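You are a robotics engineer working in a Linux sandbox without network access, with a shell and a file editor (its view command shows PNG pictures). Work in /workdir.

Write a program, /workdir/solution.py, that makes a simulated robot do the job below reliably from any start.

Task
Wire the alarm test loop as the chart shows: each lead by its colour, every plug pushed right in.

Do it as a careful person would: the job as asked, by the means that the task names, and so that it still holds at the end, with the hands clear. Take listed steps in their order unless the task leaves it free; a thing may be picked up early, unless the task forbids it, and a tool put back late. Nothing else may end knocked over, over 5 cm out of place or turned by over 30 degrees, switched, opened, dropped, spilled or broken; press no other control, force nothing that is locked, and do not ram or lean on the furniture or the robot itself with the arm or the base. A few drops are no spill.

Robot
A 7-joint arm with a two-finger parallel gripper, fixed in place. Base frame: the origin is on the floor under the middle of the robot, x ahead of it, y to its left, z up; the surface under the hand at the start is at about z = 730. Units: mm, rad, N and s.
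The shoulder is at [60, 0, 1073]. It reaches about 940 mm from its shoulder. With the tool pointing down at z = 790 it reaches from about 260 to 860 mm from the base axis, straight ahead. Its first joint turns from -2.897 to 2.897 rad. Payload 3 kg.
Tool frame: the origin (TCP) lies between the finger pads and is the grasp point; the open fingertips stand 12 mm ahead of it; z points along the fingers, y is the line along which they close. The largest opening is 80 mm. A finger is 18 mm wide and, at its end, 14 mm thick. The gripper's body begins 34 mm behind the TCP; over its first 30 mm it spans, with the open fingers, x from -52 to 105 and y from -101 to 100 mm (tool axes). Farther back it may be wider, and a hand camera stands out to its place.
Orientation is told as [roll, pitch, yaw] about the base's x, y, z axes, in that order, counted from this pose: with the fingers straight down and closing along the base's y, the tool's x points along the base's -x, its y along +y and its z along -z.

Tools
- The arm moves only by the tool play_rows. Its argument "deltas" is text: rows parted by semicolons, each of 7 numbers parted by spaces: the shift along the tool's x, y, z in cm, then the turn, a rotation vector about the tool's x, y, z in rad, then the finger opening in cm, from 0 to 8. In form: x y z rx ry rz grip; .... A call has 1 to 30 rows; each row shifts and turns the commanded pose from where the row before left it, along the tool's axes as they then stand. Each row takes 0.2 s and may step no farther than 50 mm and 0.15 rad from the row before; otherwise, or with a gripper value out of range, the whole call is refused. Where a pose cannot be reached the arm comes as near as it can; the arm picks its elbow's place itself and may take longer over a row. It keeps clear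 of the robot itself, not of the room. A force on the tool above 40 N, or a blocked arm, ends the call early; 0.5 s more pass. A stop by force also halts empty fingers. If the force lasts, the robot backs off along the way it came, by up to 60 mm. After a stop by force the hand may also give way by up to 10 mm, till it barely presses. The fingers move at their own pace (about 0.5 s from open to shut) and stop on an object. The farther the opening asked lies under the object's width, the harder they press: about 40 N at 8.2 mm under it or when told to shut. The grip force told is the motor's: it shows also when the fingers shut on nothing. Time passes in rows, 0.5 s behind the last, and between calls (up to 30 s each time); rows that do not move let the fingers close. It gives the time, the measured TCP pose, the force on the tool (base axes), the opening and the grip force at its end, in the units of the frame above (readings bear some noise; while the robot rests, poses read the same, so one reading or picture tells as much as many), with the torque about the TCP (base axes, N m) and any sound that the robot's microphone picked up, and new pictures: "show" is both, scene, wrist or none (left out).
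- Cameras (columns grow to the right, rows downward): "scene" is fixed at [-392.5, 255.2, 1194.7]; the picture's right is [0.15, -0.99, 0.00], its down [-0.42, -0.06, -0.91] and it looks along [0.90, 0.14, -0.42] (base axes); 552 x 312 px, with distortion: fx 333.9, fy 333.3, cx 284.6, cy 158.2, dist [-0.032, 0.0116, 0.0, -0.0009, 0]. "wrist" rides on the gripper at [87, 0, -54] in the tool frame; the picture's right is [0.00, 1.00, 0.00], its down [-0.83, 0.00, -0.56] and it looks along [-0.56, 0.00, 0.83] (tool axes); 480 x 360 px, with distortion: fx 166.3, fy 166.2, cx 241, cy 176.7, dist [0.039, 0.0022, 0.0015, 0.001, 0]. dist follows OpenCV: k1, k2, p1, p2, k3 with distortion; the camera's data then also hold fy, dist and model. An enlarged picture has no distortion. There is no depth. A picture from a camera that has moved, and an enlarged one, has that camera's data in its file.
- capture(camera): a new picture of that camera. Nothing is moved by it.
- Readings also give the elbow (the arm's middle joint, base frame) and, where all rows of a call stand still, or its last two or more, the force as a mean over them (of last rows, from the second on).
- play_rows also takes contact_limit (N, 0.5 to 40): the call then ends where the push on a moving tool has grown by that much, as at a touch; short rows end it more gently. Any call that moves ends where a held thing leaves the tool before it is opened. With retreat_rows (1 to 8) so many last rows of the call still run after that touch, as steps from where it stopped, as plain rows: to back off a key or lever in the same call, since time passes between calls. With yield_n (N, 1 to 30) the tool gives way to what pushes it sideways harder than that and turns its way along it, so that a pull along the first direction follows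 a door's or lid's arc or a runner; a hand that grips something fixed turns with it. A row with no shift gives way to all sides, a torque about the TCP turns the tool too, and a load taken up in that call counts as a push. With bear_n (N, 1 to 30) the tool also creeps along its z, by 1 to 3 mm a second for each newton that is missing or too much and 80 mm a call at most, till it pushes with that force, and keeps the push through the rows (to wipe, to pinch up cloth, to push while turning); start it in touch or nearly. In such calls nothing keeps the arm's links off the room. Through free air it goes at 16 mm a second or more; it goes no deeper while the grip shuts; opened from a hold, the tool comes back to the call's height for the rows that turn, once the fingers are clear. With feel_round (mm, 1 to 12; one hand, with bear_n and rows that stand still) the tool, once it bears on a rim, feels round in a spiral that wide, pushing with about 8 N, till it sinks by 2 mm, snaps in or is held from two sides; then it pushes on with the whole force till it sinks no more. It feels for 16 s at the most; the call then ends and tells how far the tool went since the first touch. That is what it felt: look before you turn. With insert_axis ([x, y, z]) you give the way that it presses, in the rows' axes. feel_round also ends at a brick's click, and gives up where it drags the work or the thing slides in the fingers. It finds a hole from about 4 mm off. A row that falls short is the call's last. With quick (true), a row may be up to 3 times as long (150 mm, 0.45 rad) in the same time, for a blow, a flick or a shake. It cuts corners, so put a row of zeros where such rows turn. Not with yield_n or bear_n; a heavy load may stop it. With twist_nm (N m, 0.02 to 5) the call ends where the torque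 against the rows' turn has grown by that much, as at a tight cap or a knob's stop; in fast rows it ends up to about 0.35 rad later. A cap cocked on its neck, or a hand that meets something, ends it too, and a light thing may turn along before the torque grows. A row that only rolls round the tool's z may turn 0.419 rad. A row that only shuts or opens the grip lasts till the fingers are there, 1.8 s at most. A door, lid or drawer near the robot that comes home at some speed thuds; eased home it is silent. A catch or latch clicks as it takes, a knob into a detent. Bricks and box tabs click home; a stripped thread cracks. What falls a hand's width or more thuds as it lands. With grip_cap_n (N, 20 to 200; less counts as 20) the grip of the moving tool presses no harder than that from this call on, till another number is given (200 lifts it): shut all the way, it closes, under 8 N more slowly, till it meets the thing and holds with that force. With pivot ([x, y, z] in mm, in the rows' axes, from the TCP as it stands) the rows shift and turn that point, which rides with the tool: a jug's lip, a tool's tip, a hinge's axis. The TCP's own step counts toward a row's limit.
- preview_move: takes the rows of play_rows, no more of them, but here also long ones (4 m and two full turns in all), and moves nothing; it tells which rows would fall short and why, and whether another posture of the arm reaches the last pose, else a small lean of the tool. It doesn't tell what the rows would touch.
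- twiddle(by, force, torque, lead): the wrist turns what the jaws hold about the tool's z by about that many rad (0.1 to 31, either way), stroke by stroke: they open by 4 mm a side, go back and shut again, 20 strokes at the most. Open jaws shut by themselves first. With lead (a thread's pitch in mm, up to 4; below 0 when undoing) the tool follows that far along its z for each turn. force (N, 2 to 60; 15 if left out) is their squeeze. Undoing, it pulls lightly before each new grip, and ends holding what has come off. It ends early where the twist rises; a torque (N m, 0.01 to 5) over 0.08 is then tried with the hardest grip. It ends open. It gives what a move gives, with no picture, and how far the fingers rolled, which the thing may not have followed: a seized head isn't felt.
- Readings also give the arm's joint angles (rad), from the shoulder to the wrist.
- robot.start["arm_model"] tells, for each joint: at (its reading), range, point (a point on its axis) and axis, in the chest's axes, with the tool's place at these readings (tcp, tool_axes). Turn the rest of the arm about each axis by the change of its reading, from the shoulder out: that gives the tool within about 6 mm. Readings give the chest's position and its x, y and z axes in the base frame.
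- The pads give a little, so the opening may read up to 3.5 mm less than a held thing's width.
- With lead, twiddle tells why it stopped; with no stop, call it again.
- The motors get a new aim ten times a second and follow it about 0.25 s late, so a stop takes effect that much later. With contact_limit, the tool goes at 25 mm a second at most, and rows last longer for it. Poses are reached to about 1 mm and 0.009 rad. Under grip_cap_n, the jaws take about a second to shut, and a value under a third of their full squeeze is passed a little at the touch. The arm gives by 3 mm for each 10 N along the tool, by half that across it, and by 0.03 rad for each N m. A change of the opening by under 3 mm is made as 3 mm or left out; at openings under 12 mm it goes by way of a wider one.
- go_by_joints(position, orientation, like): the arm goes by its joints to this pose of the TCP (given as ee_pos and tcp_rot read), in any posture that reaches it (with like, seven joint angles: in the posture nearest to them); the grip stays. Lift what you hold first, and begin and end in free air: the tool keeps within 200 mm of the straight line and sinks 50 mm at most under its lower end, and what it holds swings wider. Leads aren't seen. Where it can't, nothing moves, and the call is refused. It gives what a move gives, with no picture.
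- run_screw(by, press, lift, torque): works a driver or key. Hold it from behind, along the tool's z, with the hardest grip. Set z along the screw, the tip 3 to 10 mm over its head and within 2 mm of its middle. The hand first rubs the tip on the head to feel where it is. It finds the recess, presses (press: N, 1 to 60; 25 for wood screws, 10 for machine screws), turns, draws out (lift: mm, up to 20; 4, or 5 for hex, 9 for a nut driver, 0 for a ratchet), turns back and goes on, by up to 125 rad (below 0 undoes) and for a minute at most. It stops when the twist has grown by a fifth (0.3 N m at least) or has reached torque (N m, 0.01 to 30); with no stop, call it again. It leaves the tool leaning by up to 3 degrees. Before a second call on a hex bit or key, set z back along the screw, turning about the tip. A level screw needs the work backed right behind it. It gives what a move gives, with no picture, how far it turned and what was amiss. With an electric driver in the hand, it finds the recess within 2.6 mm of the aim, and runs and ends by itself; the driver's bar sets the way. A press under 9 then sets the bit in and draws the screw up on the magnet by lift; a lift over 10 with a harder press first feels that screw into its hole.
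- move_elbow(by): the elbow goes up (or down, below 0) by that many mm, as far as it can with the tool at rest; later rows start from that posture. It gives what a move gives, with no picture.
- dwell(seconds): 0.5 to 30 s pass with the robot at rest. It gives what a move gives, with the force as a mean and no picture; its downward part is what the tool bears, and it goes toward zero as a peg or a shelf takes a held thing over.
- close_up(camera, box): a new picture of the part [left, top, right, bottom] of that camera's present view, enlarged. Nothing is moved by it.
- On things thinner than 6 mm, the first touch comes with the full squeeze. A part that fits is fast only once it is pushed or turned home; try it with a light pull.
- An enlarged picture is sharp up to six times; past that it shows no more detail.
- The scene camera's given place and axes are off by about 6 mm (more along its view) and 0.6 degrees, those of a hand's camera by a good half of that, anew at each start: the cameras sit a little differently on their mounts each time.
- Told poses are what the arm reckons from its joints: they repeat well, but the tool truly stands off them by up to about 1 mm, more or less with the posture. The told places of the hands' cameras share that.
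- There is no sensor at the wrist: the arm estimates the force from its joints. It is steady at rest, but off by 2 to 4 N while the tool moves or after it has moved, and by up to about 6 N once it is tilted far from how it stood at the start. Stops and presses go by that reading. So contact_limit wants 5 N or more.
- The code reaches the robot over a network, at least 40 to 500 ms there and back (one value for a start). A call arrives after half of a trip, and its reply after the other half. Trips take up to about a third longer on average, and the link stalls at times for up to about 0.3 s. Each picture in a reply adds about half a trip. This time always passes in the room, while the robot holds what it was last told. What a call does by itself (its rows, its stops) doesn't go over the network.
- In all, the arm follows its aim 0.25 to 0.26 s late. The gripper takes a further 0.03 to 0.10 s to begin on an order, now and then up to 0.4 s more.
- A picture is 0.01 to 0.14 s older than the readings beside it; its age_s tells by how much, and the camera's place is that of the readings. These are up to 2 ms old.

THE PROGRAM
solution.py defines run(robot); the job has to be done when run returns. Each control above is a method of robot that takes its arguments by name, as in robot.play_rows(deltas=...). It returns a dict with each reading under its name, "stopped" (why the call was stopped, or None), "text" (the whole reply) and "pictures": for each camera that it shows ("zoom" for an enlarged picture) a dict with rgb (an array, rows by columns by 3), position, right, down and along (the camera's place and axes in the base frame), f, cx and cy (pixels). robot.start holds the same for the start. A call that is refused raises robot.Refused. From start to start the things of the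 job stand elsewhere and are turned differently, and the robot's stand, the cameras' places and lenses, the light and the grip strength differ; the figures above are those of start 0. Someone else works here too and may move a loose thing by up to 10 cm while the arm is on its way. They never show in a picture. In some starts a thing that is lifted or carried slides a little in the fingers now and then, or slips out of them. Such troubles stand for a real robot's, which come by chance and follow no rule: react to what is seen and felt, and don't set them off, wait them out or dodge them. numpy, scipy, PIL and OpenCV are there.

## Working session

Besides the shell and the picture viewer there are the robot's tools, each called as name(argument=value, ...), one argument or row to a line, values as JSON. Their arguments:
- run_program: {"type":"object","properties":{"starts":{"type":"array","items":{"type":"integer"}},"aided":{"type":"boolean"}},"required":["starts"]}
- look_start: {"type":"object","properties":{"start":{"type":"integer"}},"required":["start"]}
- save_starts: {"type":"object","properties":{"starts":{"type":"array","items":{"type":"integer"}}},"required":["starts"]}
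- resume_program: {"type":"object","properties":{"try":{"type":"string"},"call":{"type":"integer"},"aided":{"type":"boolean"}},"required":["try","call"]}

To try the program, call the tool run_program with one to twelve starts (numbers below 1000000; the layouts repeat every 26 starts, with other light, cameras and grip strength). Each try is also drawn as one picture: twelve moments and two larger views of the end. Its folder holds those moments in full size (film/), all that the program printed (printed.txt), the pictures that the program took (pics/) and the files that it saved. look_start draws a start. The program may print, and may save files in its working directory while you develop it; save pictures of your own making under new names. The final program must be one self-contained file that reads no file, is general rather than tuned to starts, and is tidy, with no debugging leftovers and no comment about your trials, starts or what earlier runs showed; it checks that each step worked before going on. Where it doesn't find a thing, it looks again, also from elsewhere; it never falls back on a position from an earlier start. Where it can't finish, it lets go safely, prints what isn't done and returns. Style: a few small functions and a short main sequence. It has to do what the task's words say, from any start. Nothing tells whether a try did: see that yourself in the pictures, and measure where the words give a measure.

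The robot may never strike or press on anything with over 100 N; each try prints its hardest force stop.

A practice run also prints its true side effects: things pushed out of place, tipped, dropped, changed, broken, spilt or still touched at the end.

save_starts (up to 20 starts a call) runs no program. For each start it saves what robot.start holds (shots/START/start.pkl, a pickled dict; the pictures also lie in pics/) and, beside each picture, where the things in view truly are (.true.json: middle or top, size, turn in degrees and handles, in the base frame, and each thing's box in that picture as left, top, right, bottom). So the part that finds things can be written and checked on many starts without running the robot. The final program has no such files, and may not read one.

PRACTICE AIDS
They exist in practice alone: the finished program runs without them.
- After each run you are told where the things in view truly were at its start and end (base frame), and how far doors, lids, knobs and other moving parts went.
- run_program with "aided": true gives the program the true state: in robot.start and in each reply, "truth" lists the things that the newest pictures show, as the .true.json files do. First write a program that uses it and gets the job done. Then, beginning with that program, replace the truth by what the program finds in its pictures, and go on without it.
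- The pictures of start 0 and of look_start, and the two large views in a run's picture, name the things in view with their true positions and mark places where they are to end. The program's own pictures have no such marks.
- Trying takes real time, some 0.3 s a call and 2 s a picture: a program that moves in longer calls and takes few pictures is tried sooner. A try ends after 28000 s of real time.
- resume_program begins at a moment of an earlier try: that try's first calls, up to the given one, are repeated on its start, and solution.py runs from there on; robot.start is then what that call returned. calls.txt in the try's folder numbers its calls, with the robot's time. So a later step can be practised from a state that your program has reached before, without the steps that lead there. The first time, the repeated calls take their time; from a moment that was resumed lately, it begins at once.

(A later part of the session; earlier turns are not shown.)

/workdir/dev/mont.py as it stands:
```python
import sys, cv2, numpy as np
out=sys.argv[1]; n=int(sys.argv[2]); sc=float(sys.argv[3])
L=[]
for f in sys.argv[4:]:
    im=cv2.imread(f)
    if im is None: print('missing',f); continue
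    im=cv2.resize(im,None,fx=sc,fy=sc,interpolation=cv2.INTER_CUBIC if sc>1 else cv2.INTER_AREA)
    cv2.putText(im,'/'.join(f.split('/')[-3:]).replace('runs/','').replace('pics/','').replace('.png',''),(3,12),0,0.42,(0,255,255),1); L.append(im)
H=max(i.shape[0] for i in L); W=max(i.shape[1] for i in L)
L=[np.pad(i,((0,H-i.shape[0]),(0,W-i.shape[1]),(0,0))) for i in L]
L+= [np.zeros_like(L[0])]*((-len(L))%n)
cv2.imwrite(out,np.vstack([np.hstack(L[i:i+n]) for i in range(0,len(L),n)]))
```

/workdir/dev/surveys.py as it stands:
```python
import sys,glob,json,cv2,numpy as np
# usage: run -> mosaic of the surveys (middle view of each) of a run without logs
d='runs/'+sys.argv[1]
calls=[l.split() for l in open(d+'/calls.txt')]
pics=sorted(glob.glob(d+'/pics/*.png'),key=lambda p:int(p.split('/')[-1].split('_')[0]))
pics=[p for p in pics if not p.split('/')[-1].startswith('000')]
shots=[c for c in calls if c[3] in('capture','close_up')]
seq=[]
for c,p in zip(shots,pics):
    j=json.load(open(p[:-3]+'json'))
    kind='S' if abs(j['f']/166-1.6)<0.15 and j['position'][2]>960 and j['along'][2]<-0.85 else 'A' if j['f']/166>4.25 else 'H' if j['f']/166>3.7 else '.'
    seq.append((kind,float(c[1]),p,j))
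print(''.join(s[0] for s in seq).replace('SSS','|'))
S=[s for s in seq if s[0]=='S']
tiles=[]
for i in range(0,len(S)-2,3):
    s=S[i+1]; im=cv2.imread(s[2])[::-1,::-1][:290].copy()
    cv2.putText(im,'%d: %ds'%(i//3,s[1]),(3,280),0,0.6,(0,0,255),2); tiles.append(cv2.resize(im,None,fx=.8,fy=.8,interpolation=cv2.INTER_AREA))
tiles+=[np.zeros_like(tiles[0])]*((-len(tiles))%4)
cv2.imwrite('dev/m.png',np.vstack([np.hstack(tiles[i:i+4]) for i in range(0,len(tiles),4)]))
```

run_program(
  starts=[4004,4005,4006,4007,4008,4009,4010,4011,4012,4013,4014,4015],
)

```text
start 4004: the program ran to its end; ended at 1100 s after 569 calls; force stops 0; side effects: none; picture: runs/045_start4004/film.png
truly, at the start (base frame, mm): red lead middle [317.0, 433.0, 733.0]; red plug middle [84.0, 392.0, 737.0], turned 100.0 degrees; red plug middle [550.0, 471.0, 737.0], turned 100.0 degrees; yellow lead middle [479.0, 298.0, 733.0]; yellow plug middle [243.0, 289.0, 737.0], turned 92.0 degrees; yellow plug middle [715.0, 310.0, 737.0], turned 92.0 degrees; green lead middle [422.0, 487.0, 733.0]; green plug middle [187.0, 478.0, 737.0], turned 93.0 degrees; green plug middle [658.0, 499.0, 737.0], turned 93.0 degrees; blue lead middle [320.0, 343.0, 733.0]; blue plug middle [84.0, 343.0, 737.0], turned 90.0 degrees; blue plug middle [556.0, 344.0, 737.0], turned 90.0 degrees; orange lead middle [413.0, 411.0, 733.0]; orange plug middle [179.0, 381.0, 737.0], turned 97.0 degrees; orange plug middle [647.0, 443.0, 737.0], turned 97.0 degrees
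truly, at the end (base frame, mm): red lead middle [275.0, 425.0, 741.0]; red plug middle [115.0, 516.0, 761.0], turned 0.0 degrees; red plug middle [439.0, 516.0, 761.0], turned -180.0 degrees; yellow lead middle [227.0, 391.0, 742.0]; yellow plug middle [248.0, 516.0, 761.0], turned 0.0 degrees; yellow plug middle [173.0, 516.0, 761.0], turned 180.0 degrees; green lead middle [413.0, 397.0, 741.0]; green plug middle [306.0, 516.0, 761.0], turned 0.0 degrees; green plug middle [514.0, 516.0, 761.0], turned 180.0 degrees; blue lead middle [587.0, 394.0, 742.0]; blue plug middle [647.0, 516.0, 761.0], turned 0.0 degrees; blue plug middle [572.0, 516.0, 761.0], turned 180.0 degrees; orange lead middle [544.0, 426.0, 744.0]; orange plug middle [381.0, 516.0, 761.0], turned 180.0 degrees; orange plug middle [705.0, 516.0, 761.0], turned 0.0 degrees

start 4005: the program ran to its end; ended at 1004 s after 542 calls; force stops 0; side effects: none; picture: runs/045_start4005/film.png
truly, at the start (base frame, mm): red lead middle [457.0, 486.0, 733.0]; red plug middle [221.0, 488.0, 737.0], turned 92.0 degrees; red plug middle [693.0, 482.0, 737.0], turned 91.0 degrees; yellow lead middle [516.0, 305.0, 733.0]; yellow plug middle [280.0, 295.0, 737.0], turned 93.0 degrees; yellow plug middle [751.0, 318.0, 737.0], turned 93.0 degrees; green lead middle [378.0, 467.0, 733.0]; green plug middle [143.0, 478.0, 737.0], turned 88.0 degrees; green plug middle [614.0, 464.0, 737.0], turned 88.0 degrees; blue lead middle [395.0, 390.0, 733.0]; blue plug middle [159.0, 395.0, 737.0], turned 89.0 degrees; blue plug middle [631.0, 387.0, 737.0], turned 89.0 degrees; orange lead middle [517.0, 418.0, 733.0]; orange plug middle [281.0, 430.0, 737.0], turned 87.0 degrees;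 orange plug middle [753.0, 409.0, 737.0], turned 87.0 degrees
truly, at the end (base frame, mm): red lead middle [324.0, 428.0, 743.0]; red plug middle [489.0, 516.0, 761.0], turned -1.0 degrees; red plug middle [165.0, 516.0, 761.0], turned -4.0 degrees; yellow lead middle [263.0, 388.0, 743.0]; yellow plug middle [298.0, 516.0, 761.0], turned 0.0 degrees; yellow plug middle [223.0, 516.0, 761.0], turned 180.0 degrees; green lead middle [474.0, 400.0, 743.0]; green plug middle [564.0, 516.0, 761.0], turned 0.0 degrees; green plug middle [356.0, 516.0, 761.0], turned -180.0 degrees; blue lead middle [671.0, 390.0, 742.0]; blue plug middle [697.0, 516.0, 761.0], turned 0.0 degrees; blue plug middle [622.0, 516.0, 761.0], turned 180.0 degrees; orange lead middle [587.0, 426.0, 742.0]; orange plug middle [431.0, 516.0, 761.0], turned 0.0 degrees; orange plug middle [755.0, 516.0, 761.0], turned -180.0 degrees

start 4006: the program ran to its end; ended at 1055 s after 560 calls; force stops 0; side effects: none; picture: runs/045_start4006/film.png
truly, at the start (base frame, mm): red lead middle [489.0, 495.0, 733.0]; red plug middle [253.0, 500.0, 737.0], turned 88.0 degrees; red plug middle [725.0, 487.0, 737.0], turned 88.0 degrees; yellow lead middle [480.0, 301.0, 733.0]; yellow plug middle [244.0, 295.0, 737.0], turned 91.0 degrees; yellow plug middle [716.0, 308.0, 737.0], turned 91.0 degrees; green lead middle [500.0, 387.0, 733.0]; green plug middle [264.0, 377.0, 737.0], turned 93.0 degrees; green plug middle [736.0, 399.0, 737.0], turned 93.0 degrees; blue lead middle [269.0, 453.0, 733.0]; blue plug middle [34.0, 427.0, 737.0], turned 96.0 degrees; blue plug middle [504.0, 475.0, 737.0], turned 93.0 degrees; orange lead middle [403.0, 453.0, 733.0];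 orange plug middle [168.0, 431.0, 737.0], turned 96.0 degrees; orange plug middle [638.0, 479.0, 737.0], turned 96.0 degrees
truly, at the end (base frame, mm): red lead middle [275.0, 425.0, 741.0]; red plug middle [115.0, 516.0, 761.0], turned 0.0 degrees; red plug middle [439.0, 516.0, 761.0], turned -180.0 degrees; yellow lead middle [219.0, 389.0, 743.0]; yellow plug middle [248.0, 516.0, 761.0], turned 0.0 degrees; yellow plug middle [173.0, 516.0, 761.0], turned -180.0 degrees; green lead middle [412.0, 395.0, 744.0]; green plug middle [306.0, 516.0, 761.0], turned 0.0 degrees; green plug middle [514.0, 516.0, 761.0], turned -180.0 degrees; blue lead middle [593.0, 391.0, 740.0]; blue plug middle [572.0, 516.0, 761.0], turned 0.0 degrees; blue plug middle [647.0, 516.0, 761.0], turned -180.0 degrees; orange lead middle [544.0, 423.0, 746.0]; orange plug middle [705.0, 516.0, 761.0], turned 0.0 degrees; orange plug middle [381.0, 516.0, 761.0], turned -180.0 degrees

start 4007: the program ran to its end; ended at 948 s after 505 calls; force stops 0; side effects: none; picture: runs/045_start4007/film.png
truly, at the start (base frame, mm): red lead middle [359.0, 435.0, 733.0]; red plug middle [126.0, 469.0, 737.0], turned 82.0 degrees; red plug middle [592.0, 399.0, 737.0], turned 81.0 degrees; yellow lead middle [391.0, 340.0, 733.0]; yellow plug middle [161.0, 382.0, 737.0], turned 85.0 degrees; yellow plug middle [621.0, 296.0, 737.0], turned 82.0 degrees; green lead middle [518.0, 350.0, 733.0]; green plug middle [283.0, 378.0, 737.0], turned 83.0 degrees; green plug middle [753.0, 324.0, 737.0], turned 85.0 degrees; blue lead middle [406.0, 367.0, 735.0]; blue plug middle [179.0, 339.0, 737.0], turned 84.0 degrees; blue plug middle [597.0, 490.0, 737.0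], turned 137.0 degrees; orange lead middle [444.0, 469.0, 733.0]; orange plug middle [210.0, 505.0, 737.0], turned 82.0 degrees; orange plug middle [677.0, 436.0, 737.0], turned 82.0 degrees; yellow dust cap middle [35.0, 370.0, 744.0], turned 0.0 degrees
truly, at the end (base frame, mm): red lead middle [325.0, 425.0, 741.0]; red plug middle [489.0, 516.0, 761.0], turned 0.0 degrees; red plug middle [165.0, 516.0, 761.0], turned 180.0 degrees; yellow lead middle [297.0, 401.0, 743.0]; yellow plug middle [298.0, 516.0, 761.0], turned 0.0 degrees; yellow plug middle [223.0, 516.0, 761.0], turned 180.0 degrees; green lead middle [466.0, 396.0, 742.0]; green plug middle [356.0, 516.0, 761.0], turned 0.0 degrees; green plug middle [564.0, 516.0, 761.0], turned 180.0 degrees; blue lead middle [660.0, 389.0, 742.0]; blue plug middle [697.0, 516.0, 761.0], turned 0.0 degrees; blue plug middle [622.0, 516.0, 761.0], turned 180.0 degrees; orange lead middle [596.0, 425.0, 742.0]; orange plug middle [431.0, 516.0, 761.0], turned 0.0 degrees; orange plug middle [755.0, 516.0, 761.0], turned -180.0 degrees

start 4008: the program ran to its end; ended at 1083 s after 537 calls; force stops 0; side effects: none; picture: runs/045_start4008/film.png
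truly, at the start (base frame, mm): red lead middle [409.0, 401.0, 733.0]; red plug middle [173.0, 389.0, 737.0], turned 93.0 degrees; red plug middle [645.0, 411.0, 737.0], turned 93.0 degrees; yellow lead middle [551.0, 290.0, 733.0]; yellow plug middle [315.0, 299.0, 737.0], turned 87.0 degrees; yellow plug middle [787.0, 285.0, 737.0], turned 88.0 degrees; green lead middle [526.0, 362.0, 733.0]; green plug middle [290.0, 358.0, 737.0], turned 91.0 degrees; green plug middle [762.0, 368.0, 737.0], turned 91.0 degrees; blue lead middle [448.0, 301.0, 733.0]; blue plug middle [213.0, 278.0, 737.0], turned 96.0 degrees; blue plug middle [683.0, 326.0, 737.0], turned 96.0 degrees; orange lead middle [443.0, 474.0, 733.0]; orange plug middle [207.0, 470.0, 737.0], turned 91.0 degrees; orange plug middle [679.0, 481.0, 737.0], turned 91.0 degrees; yellow dust cap middle [35.0, 370.0, 744.0], turned 0.0 degrees
truly, at the end (base frame, mm): red lead middle [325.0, 422.0, 747.0]; red plug middle [165.0, 516.0, 761.0], turned 0.0 degrees; red plug middle [489.0, 516.0, 761.0], turned -180.0 degrees; yellow lead middle [293.0, 399.0, 741.0]; yellow plug middle [298.0, 516.0, 761.0], turned 0.0 degrees; yellow plug middle [223.0, 516.0, 761.0], turned -180.0 degrees; green lead middle [466.0, 397.0, 743.0]; green plug middle [356.0, 516.0, 761.0], turned 0.0 degrees; green plug middle [564.0, 516.0, 761.0], turned -180.0 degrees; blue lead middle [674.0, 390.0, 742.0]; blue plug middle [622.0, 516.0, 761.0], turned 0.0 degrees; blue plug middle [697.0, 516.0, 761.0], turned -180.0 degrees; orange lead middle [596.0, 429.0, 742.0]; orange plug middle [755.0, 516.0, 761.0], turned 0.0 degrees; orange plug middle [431.0, 516.0, 761.0], turned -180.0 degrees

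start 4009: the program ran to its end; ended at 964 s after 532 calls; force stops 0; side effects: none; picture: runs/045_start4009/film.png
truly, at the start (base frame, mm): red lead middle [314.0, 516.0, 733.0]; red plug middle [78.0, 516.0, 737.0], turned 89.0 degrees; red plug middle [551.0, 513.0, 737.0], turned 90.0 degrees; yellow lead middle [499.0, 344.0, 733.0]; yellow plug middle [263.0, 351.0, 737.0], turned 89.0 degrees; yellow plug middle [735.0, 340.0, 737.0], turned 89.0 degrees; green lead middle [464.0, 396.0, 733.0]; green plug middle [228.0, 397.0, 737.0], turned 90.0 degrees; green plug middle [700.0, 397.0, 737.0], turned 90.0 degrees; blue lead middle [355.0, 434.0, 733.0]; blue plug middle [119.0, 434.0, 737.0], turned 90.0 degrees; blue plug middle [591.0, 435.0, 737.0], turned 90.0 degrees; orange lead middle [432.0, 540.0, 733.0]; orange plug middle [197.0, 559.0, 737.0], turned 80.0 degrees; orange plug middle [667.0, 548.0, 737.0], turned 93.0 degrees
truly, at the end (base frame, mm): red lead middle [275.0, 474.0, 742.0]; red plug middle [115.0, 566.0, 761.0], turned 0.0 degrees; red plug middle [439.0, 566.0, 761.0], turned -180.0 degrees; yellow lead middle [242.0, 447.0, 743.0]; yellow plug middle [173.0, 566.0, 761.0], turned 0.0 degrees; yellow plug middle [248.0, 566.0, 761.0], turned 180.0 degrees; green lead middle [417.0, 446.0, 742.0]; green plug middle [306.0, 566.0, 761.0], turned 0.0 degrees; green plug middle [514.0, 566.0, 761.0], turned -179.0 degrees; blue lead middle [601.0, 440.0, 742.0]; blue plug middle [647.0, 566.0, 761.0], turned 0.0 degrees; blue plug middle [572.0, 566.0, 761.0], turned 180.0 degrees; orange lead middle [544.0, 475.0, 740.0]; orange plug middle [705.0, 566.0, 761.0], turned 0.0 degrees; orange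 plug middle [381.0, 566.0, 761.0], turned 180.0 degrees

start 4010: the program ran to its end; ended at 1211 s after 517 calls; force stops 0; side effects: none; picture: runs/045_start4010/film.png
truly, at the start (base frame, mm): red lead middle [349.0, 424.0, 734.0]; red plug middle [115.0, 452.0, 737.0], turned 83.0 degrees; red plug middle [583.0, 395.0, 737.0], turned 86.0 degrees; yellow lead middle [463.0, 315.0, 733.0]; yellow plug middle [228.0, 300.0, 737.0], turned 95.0 degrees; yellow plug middle [698.0, 337.0, 737.0], turned 94.0 degrees; green lead middle [443.0, 428.0, 733.0]; green plug middle [214.0, 485.0, 737.0], turned 76.0 degrees; green plug middle [674.0, 389.0, 737.0], turned 81.0 degrees; blue lead middle [355.0, 324.0, 734.0]; blue plug middle [120.0, 336.0, 737.0], turned 87.0 degrees; blue plug middle [589.0, 295.0, 737.0], turned 80.0 degrees; orange lead middle [459.0, 418.0, 734.0]; orange plug middle [224.0, 431.0, 737.0], turned 91.0 degrees; orange plug middle [688.0, 447.0, 737.0], turned 106.0 degrees; yellow dust cap middle [-15.0, 370.0, 744.0], turned 0.0 degrees
truly, at the end (base frame, mm): red lead middle [277.0, 423.0, 743.0]; red plug middle [439.0, 516.0, 761.0], turned 0.0 degrees; red plug middle [115.0, 516.0, 761.0], turned 180.0 degrees; yellow lead middle [237.0, 396.0, 743.0]; yellow plug middle [248.0, 516.0, 761.0], turned 0.0 degrees; yellow plug middle [173.0, 516.0, 761.0], turned 180.0 degrees; green lead middle [415.0, 396.0, 741.0]; green plug middle [306.0, 516.0, 761.0], turned 0.0 degrees; green plug middle [514.0, 516.0, 761.0], turned -180.0 degrees; blue lead middle [616.0, 389.0, 745.0]; blue plug middle [647.0, 516.0, 761.0], turned -180.0 degrees; blue plug middle [572.0, 516.0, 761.0],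 turned 0.0 degrees; orange lead middle [543.0, 427.0, 747.0]; orange plug middle [381.0, 516.0, 761.0], turned 180.0 degrees; orange plug middle [705.0, 516.0, 761.0], turned 1.0 degrees

start 4011: the program ran to its end; ended at 1049 s after 517 calls; force stops 0; side effects: none; picture: runs/045_start4011/film.png
truly, at the start (base frame, mm): red lead middle [269.0, 472.0, 733.0]; red plug middle [33.0, 470.0, 737.0], turned 91.0 degrees; red plug middle [505.0, 474.0, 737.0], turned 90.0 degrees; yellow lead middle [441.0, 307.0, 733.0]; yellow plug middle [205.0, 310.0, 737.0], turned 90.0 degrees; yellow plug middle [677.0, 307.0, 737.0], turned 90.0 degrees; green lead middle [319.0, 386.0, 733.0]; green plug middle [83.0, 392.0, 737.0], turned 89.0 degrees; green plug middle [555.0, 382.0, 737.0], turned 89.0 degrees; blue lead middle [309.0, 336.0, 733.0]; blue plug middle [73.0, 336.0, 737.0], turned 90.0 degrees; blue plug middle [545.0, 337.0, 737.0], turned 90.0 degrees; orange lead middle [382.0, 495.0, 733.0]; orange plug middle [147.0, 497.0, 737.0], turned 93.0 degrees; orange plug middle [617.0, 498.0, 737.0], turned 93.0 degrees
truly, at the end (base frame, mm): red lead middle [225.0, 424.0, 742.0]; red plug middle [65.0, 516.0, 761.0], turned 0.0 degrees; red plug middle [389.0, 516.0, 761.0], turned -180.0 degrees; yellow lead middle [201.0, 404.0, 744.0]; yellow plug middle [198.0, 516.0, 761.0], turned 0.0 degrees; yellow plug middle [123.0, 516.0, 761.0], turned 180.0 degrees; green lead middle [362.0, 396.0, 742.0]; green plug middle [464.0, 516.0, 761.0], turned 0.0 degrees; green plug middle [256.0, 516.0, 761.0], turned 180.0 degrees; blue lead middle [571.0, 390.0, 742.0]; blue plug middle [597.0, 516.0, 761.0], turned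 0.0 degrees; blue plug middle [522.0, 516.0, 761.0], turned -180.0 degrees; orange lead middle [496.0, 427.0, 741.0]; orange plug middle [655.0, 516.0, 761.0], turned 0.0 degrees; orange plug middle [331.0, 516.0, 761.0], turned -180.0 degrees

start 4012: the program ran to its end; ended at 884 s after 498 calls; force stops 0; side effects: none; picture: runs/045_start4012/film.png
truly, at the start (base frame, mm): red lead middle [345.0, 452.0, 733.0]; red plug middle [113.0, 408.0, 737.0], turned 101.0 degrees; red plug middle [577.0, 495.0, 737.0], turned 101.0 degrees; yellow lead middle [504.0, 294.0, 733.0]; yellow plug middle [268.0, 309.0, 737.0], turned 86.0 degrees; yellow plug middle [740.0, 280.0, 737.0], turned 86.0 degrees; green lead middle [483.0, 352.0, 733.0]; green plug middle [249.0, 383.0, 737.0], turned 83.0 degrees; green plug middle [717.0, 323.0, 737.0], turned 83.0 degrees; blue lead middle [342.0, 325.0, 733.0]; blue plug middle [106.0, 323.0, 737.0], turned 91.0 degrees; blue plug middle [578.0, 327.0, 737.0], turned 90.0 degrees; orange lead middle [492.0, 457.0, 733.0]; orange plug middle [262.0, 508.0, 737.0], turned 78.0 degrees; orange plug middle [723.0, 409.0, 737.0], turned 78.0 degrees
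truly, at the end (base frame, mm): red lead middle [276.0, 424.0, 741.0]; red plug middle [115.0, 516.0, 761.0], turned 0.0 degrees; red plug middle [439.0, 516.0, 761.0], turned -180.0 degrees; yellow lead middle [217.0, 389.0, 742.0]; yellow plug middle [248.0, 516.0, 761.0], turned 1.0 degrees; yellow plug middle [173.0, 516.0, 761.0], turned -180.0 degrees; green lead middle [411.0, 397.0, 742.0]; green plug middle [306.0, 516.0, 761.0], turned 0.0 degrees; green plug middle [514.0, 516.0, 761.0], turned -180.0 degrees; blue lead middle [553.0, 419.0, 746.0]; blue plug middle [647.0, 516.0, 761.0], turned 1.0 degrees; blue plug middle [572.0, 516.0, 761.0], turned -180.0 degrees; orange lead middle [539.0, 421.0, 744.0]; orange plug middle [381.0, 516.0, 761.0], turned 0.0 degrees; orange plug middle [705.0, 516.0, 761.0], turned -180.0 degrees

start 4013: the program ran to its end; ended at 1201 s after 556 calls; force stops 0; side effects: none; picture: runs/045_start4013/film.png
truly, at the start (base frame, mm): red lead middle [387.0, 448.0, 733.0]; red plug middle [151.0, 432.0, 737.0], turned 94.0 degrees; red plug middle [622.0, 461.0, 737.0], turned 94.0 degrees; yellow lead middle [428.0, 274.0, 733.0]; yellow plug middle [192.0, 275.0, 737.0], turned 90.0 degrees; yellow plug middle [664.0, 274.0, 737.0], turned 90.0 degrees; green lead middle [548.0, 374.0, 733.0]; green plug middle [312.0, 382.0, 737.0], turned 88.0 degrees; green plug middle [784.0, 367.0, 737.0], turned 88.0 degrees; blue lead middle [446.0, 395.0, 733.0]; blue plug middle [210.0, 386.0, 737.0], turned 92.0 degrees; blue plug middle [682.0, 406.0, 737.0], turned 92.0 degrees; orange lead middle [506.0, 481.0, 733.0]; orange plug middle [270.0, 474.0, 737.0], turned 92.0 degrees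; orange plug middle [742.0, 490.0, 737.0], turned 92.0 degrees
truly, at the end (base frame, mm): red lead middle [325.0, 426.0, 741.0]; red plug middle [165.0, 516.0, 761.0], turned 0.0 degrees; red plug middle [489.0, 516.0, 761.0], turned -180.0 degrees; yellow lead middle [278.0, 390.0, 742.0]; yellow plug middle [223.0, 516.0, 761.0], turned 0.0 degrees; yellow plug middle [298.0, 516.0, 761.0], turned -180.0 degrees; green lead middle [459.0, 397.0, 741.0]; green plug middle [356.0, 516.0, 761.0], turned 0.0 degrees; green plug middle [564.0, 516.0, 761.0], turned -180.0 degrees; blue lead middle [639.0, 394.0, 742.0]; blue plug middle [622.0, 516.0, 761.0], turned 0.0 degrees; blue plug middle [697.0, 516.0, 761.0], turned -180.0 degrees; orange lead middle [598.0, 426.0, 749.0]; orange plug middle [755.0, 516.0, 761.0], turned -170.0 degrees; orange plug middle [431.0, 516.0, 761.0], turned -180.0 degrees

start 4014: the program ran to its end; ended at 903 s after 502 calls; force stops 0; side effects: none; picture: runs/045_start4014/film.png
truly, at the start (base frame, mm): red lead middle [388.0, 432.0, 734.0]; red plug middle [155.0, 448.0, 737.0], turned 93.0 degrees; red plug middle [620.0, 397.0, 737.0], turned 85.0 degrees; yellow lead middle [542.0, 292.0, 733.0]; yellow plug middle [306.0, 283.0, 737.0], turned 92.0 degrees; yellow plug middle [777.0, 303.0, 737.0], turned 92.0 degrees; green lead middle [540.0, 375.0, 733.0]; green plug middle [304.0, 372.0, 737.0], turned 91.0 degrees; green plug middle [776.0, 379.0, 737.0], turned 91.0 degrees; blue lead middle [352.0, 308.0, 733.0]; blue plug middle [117.0, 284.0, 737.0], turned 96.0 degrees; blue plug middle [587.0, 332.0, 737.0], turned 96.0 degrees; orange lead middle [486.0, 427.0, 733.0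]; orange plug middle [250.0, 428.0, 737.0], turned 87.0 degrees; orange plug middle [722.0, 430.0, 737.0], turned 90.0 degrees; yellow dust cap middle [35.0, 370.0, 744.0], turned 0.0 degrees
truly, at the end (base frame, mm): red lead middle [326.0, 425.0, 741.0]; red plug middle [489.0, 516.0, 761.0], turned 0.0 degrees; red plug middle [165.0, 516.0, 761.0], turned -180.0 degrees; yellow lead middle [271.0, 390.0, 744.0]; yellow plug middle [298.0, 516.0, 761.0], turned 0.0 degrees; yellow plug middle [223.0, 516.0, 761.0], turned 180.0 degrees; green lead middle [461.0, 396.0, 742.0]; green plug middle [356.0, 516.0, 761.0], turned 0.0 degrees; green plug middle [564.0, 516.0, 761.0], turned 180.0 degrees; blue lead middle [646.0, 392.0, 741.0]; blue plug middle [697.0, 516.0, 761.0], turned 0.0 degrees; blue plug middle [622.0, 516.0, 761.0], turned 180.0 degrees; orange lead middle [595.0, 425.0, 751.0]; orange plug middle [755.0, 516.0, 761.0], turned -180.0 degrees; orange plug middle [431.0, 516.0, 761.0], turned 0.0 degrees

start 4015: the program ran to its end; ended at 895 s after 482 calls; force stops 0; side effects: none; picture: runs/045_start4015/film.png
truly, at the start (base frame, mm): red lead middle [370.0, 414.0, 734.0]; red plug middle [137.0, 395.0, 737.0], turned 91.0 degrees; red plug middle [587.0, 492.0, 737.0], turned 124.0 degrees; yellow lead middle [519.0, 295.0, 733.0]; yellow plug middle [284.0, 307.0, 737.0], turned 87.0 degrees; yellow plug middle [755.0, 285.0, 737.0], turned 87.0 degrees; green lead middle [520.0, 352.0, 733.0]; green plug middle [284.0, 371.0, 737.0], turned 85.0 degrees; green plug middle [755.0, 334.0, 737.0], turned 85.0 degrees; blue lead middle [402.0, 321.0, 733.0]; blue plug middle [167.0, 313.0, 737.0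], turned 92.0 degrees; blue plug middle [638.0, 331.0, 737.0], turned 92.0 degrees; orange lead middle [510.0, 416.0, 733.0]; orange plug middle [274.0, 430.0, 737.0], turned 86.0 degrees; orange plug middle [745.0, 398.0, 737.0], turned 87.0 degrees; yellow dust cap middle [35.0, 370.0, 744.0], turned 0.0 degrees
truly, at the end (base frame, mm): red lead middle [324.0, 424.0, 741.0]; red plug middle [165.0, 516.0, 761.0], turned 0.0 degrees; red plug middle [489.0, 516.0, 761.0], turned -180.0 degrees; yellow lead middle [266.0, 389.0, 742.0]; yellow plug middle [298.0, 516.0, 761.0], turned 0.0 degrees; yellow plug middle [223.0, 516.0, 761.0], turned 180.0 degrees; green lead middle [464.0, 396.0, 742.0]; green plug middle [356.0, 516.0, 761.0], turned 0.0 degrees; green plug middle [564.0, 516.0, 761.0], turned 180.0 degrees; blue lead middle [671.0, 390.0, 742.0]; blue plug middle [697.0, 516.0, 761.0], turned 0.0 degrees; blue plug middle [622.0, 516.0, 761.0], turned 180.0 degrees; orange lead middle [596.0, 426.0, 742.0]; orange plug middle [431.0, 516.0, 761.0], turned 0.0 degrees; orange plug middle [755.0, 516.0, 761.0], turned -180.0 degrees
```

```bash
cd /workdir && for s in $(seq 4004 4015); do echo -n "$s [$(cat runs/045_start$s/printed.txt | tr '\n' ' ')] "; python3 dev/surveys.py 045_start$s | tail -1 | cut -c1-250; done; python3 dev/mont.py dev/m.png 3 1.0 $(ls runs/045_start4013/pics/*zoom.png | tail -3) $(ls runs/045_start4005/pics/*zoom.png | tail -3) $(ls runs/045_start4012/pics/*zoom.png | tail -3)
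```

```text
4004 [] .........|AH|AH||A|AH|AH||AH|H|AH|AH|AH|AH|AH||
4005 [] .........||AH|AH|AH|AH||A|AH|AH|AH|AH|AH|AH||
4006 [] .........|||A|AH|AH|AH|AH|AH|AH||AH|AH|AH|AH||
4007 [] .........|AH|AH||AH|AH|AH|AH|AH|AH|AH|AH||
4008 [] .........||AH|AH|AH|AH|AH|AH|AH|AH|AH|H|AH||
4009 [] .........|||AH|AH|AH|AH|AH|AH|AH|AH|AH|AH|AH||
4010 [] .........|AH|AH|AH|AH||A|AH|AH|AH|AH|AH|AH||
4011 [] .........|||AH|AH|AH|AH|AH|AH|AH|AH|AH|AH||
4012 [] .........|AH|AH|AH|AH|AH|A|AH|AH|AH|AH|AH||
4013 [] .........||A|AH|AH|AH|AH|AH|AH||AH|AH|AH|AH||
4014 [] .........|AH|AH|AH|AH|AH|AH|AH|AH||AH|AH||
4015 [] .........|AH|AH|AH|AH|AH|AH|AH|AH|AH|AH||
```

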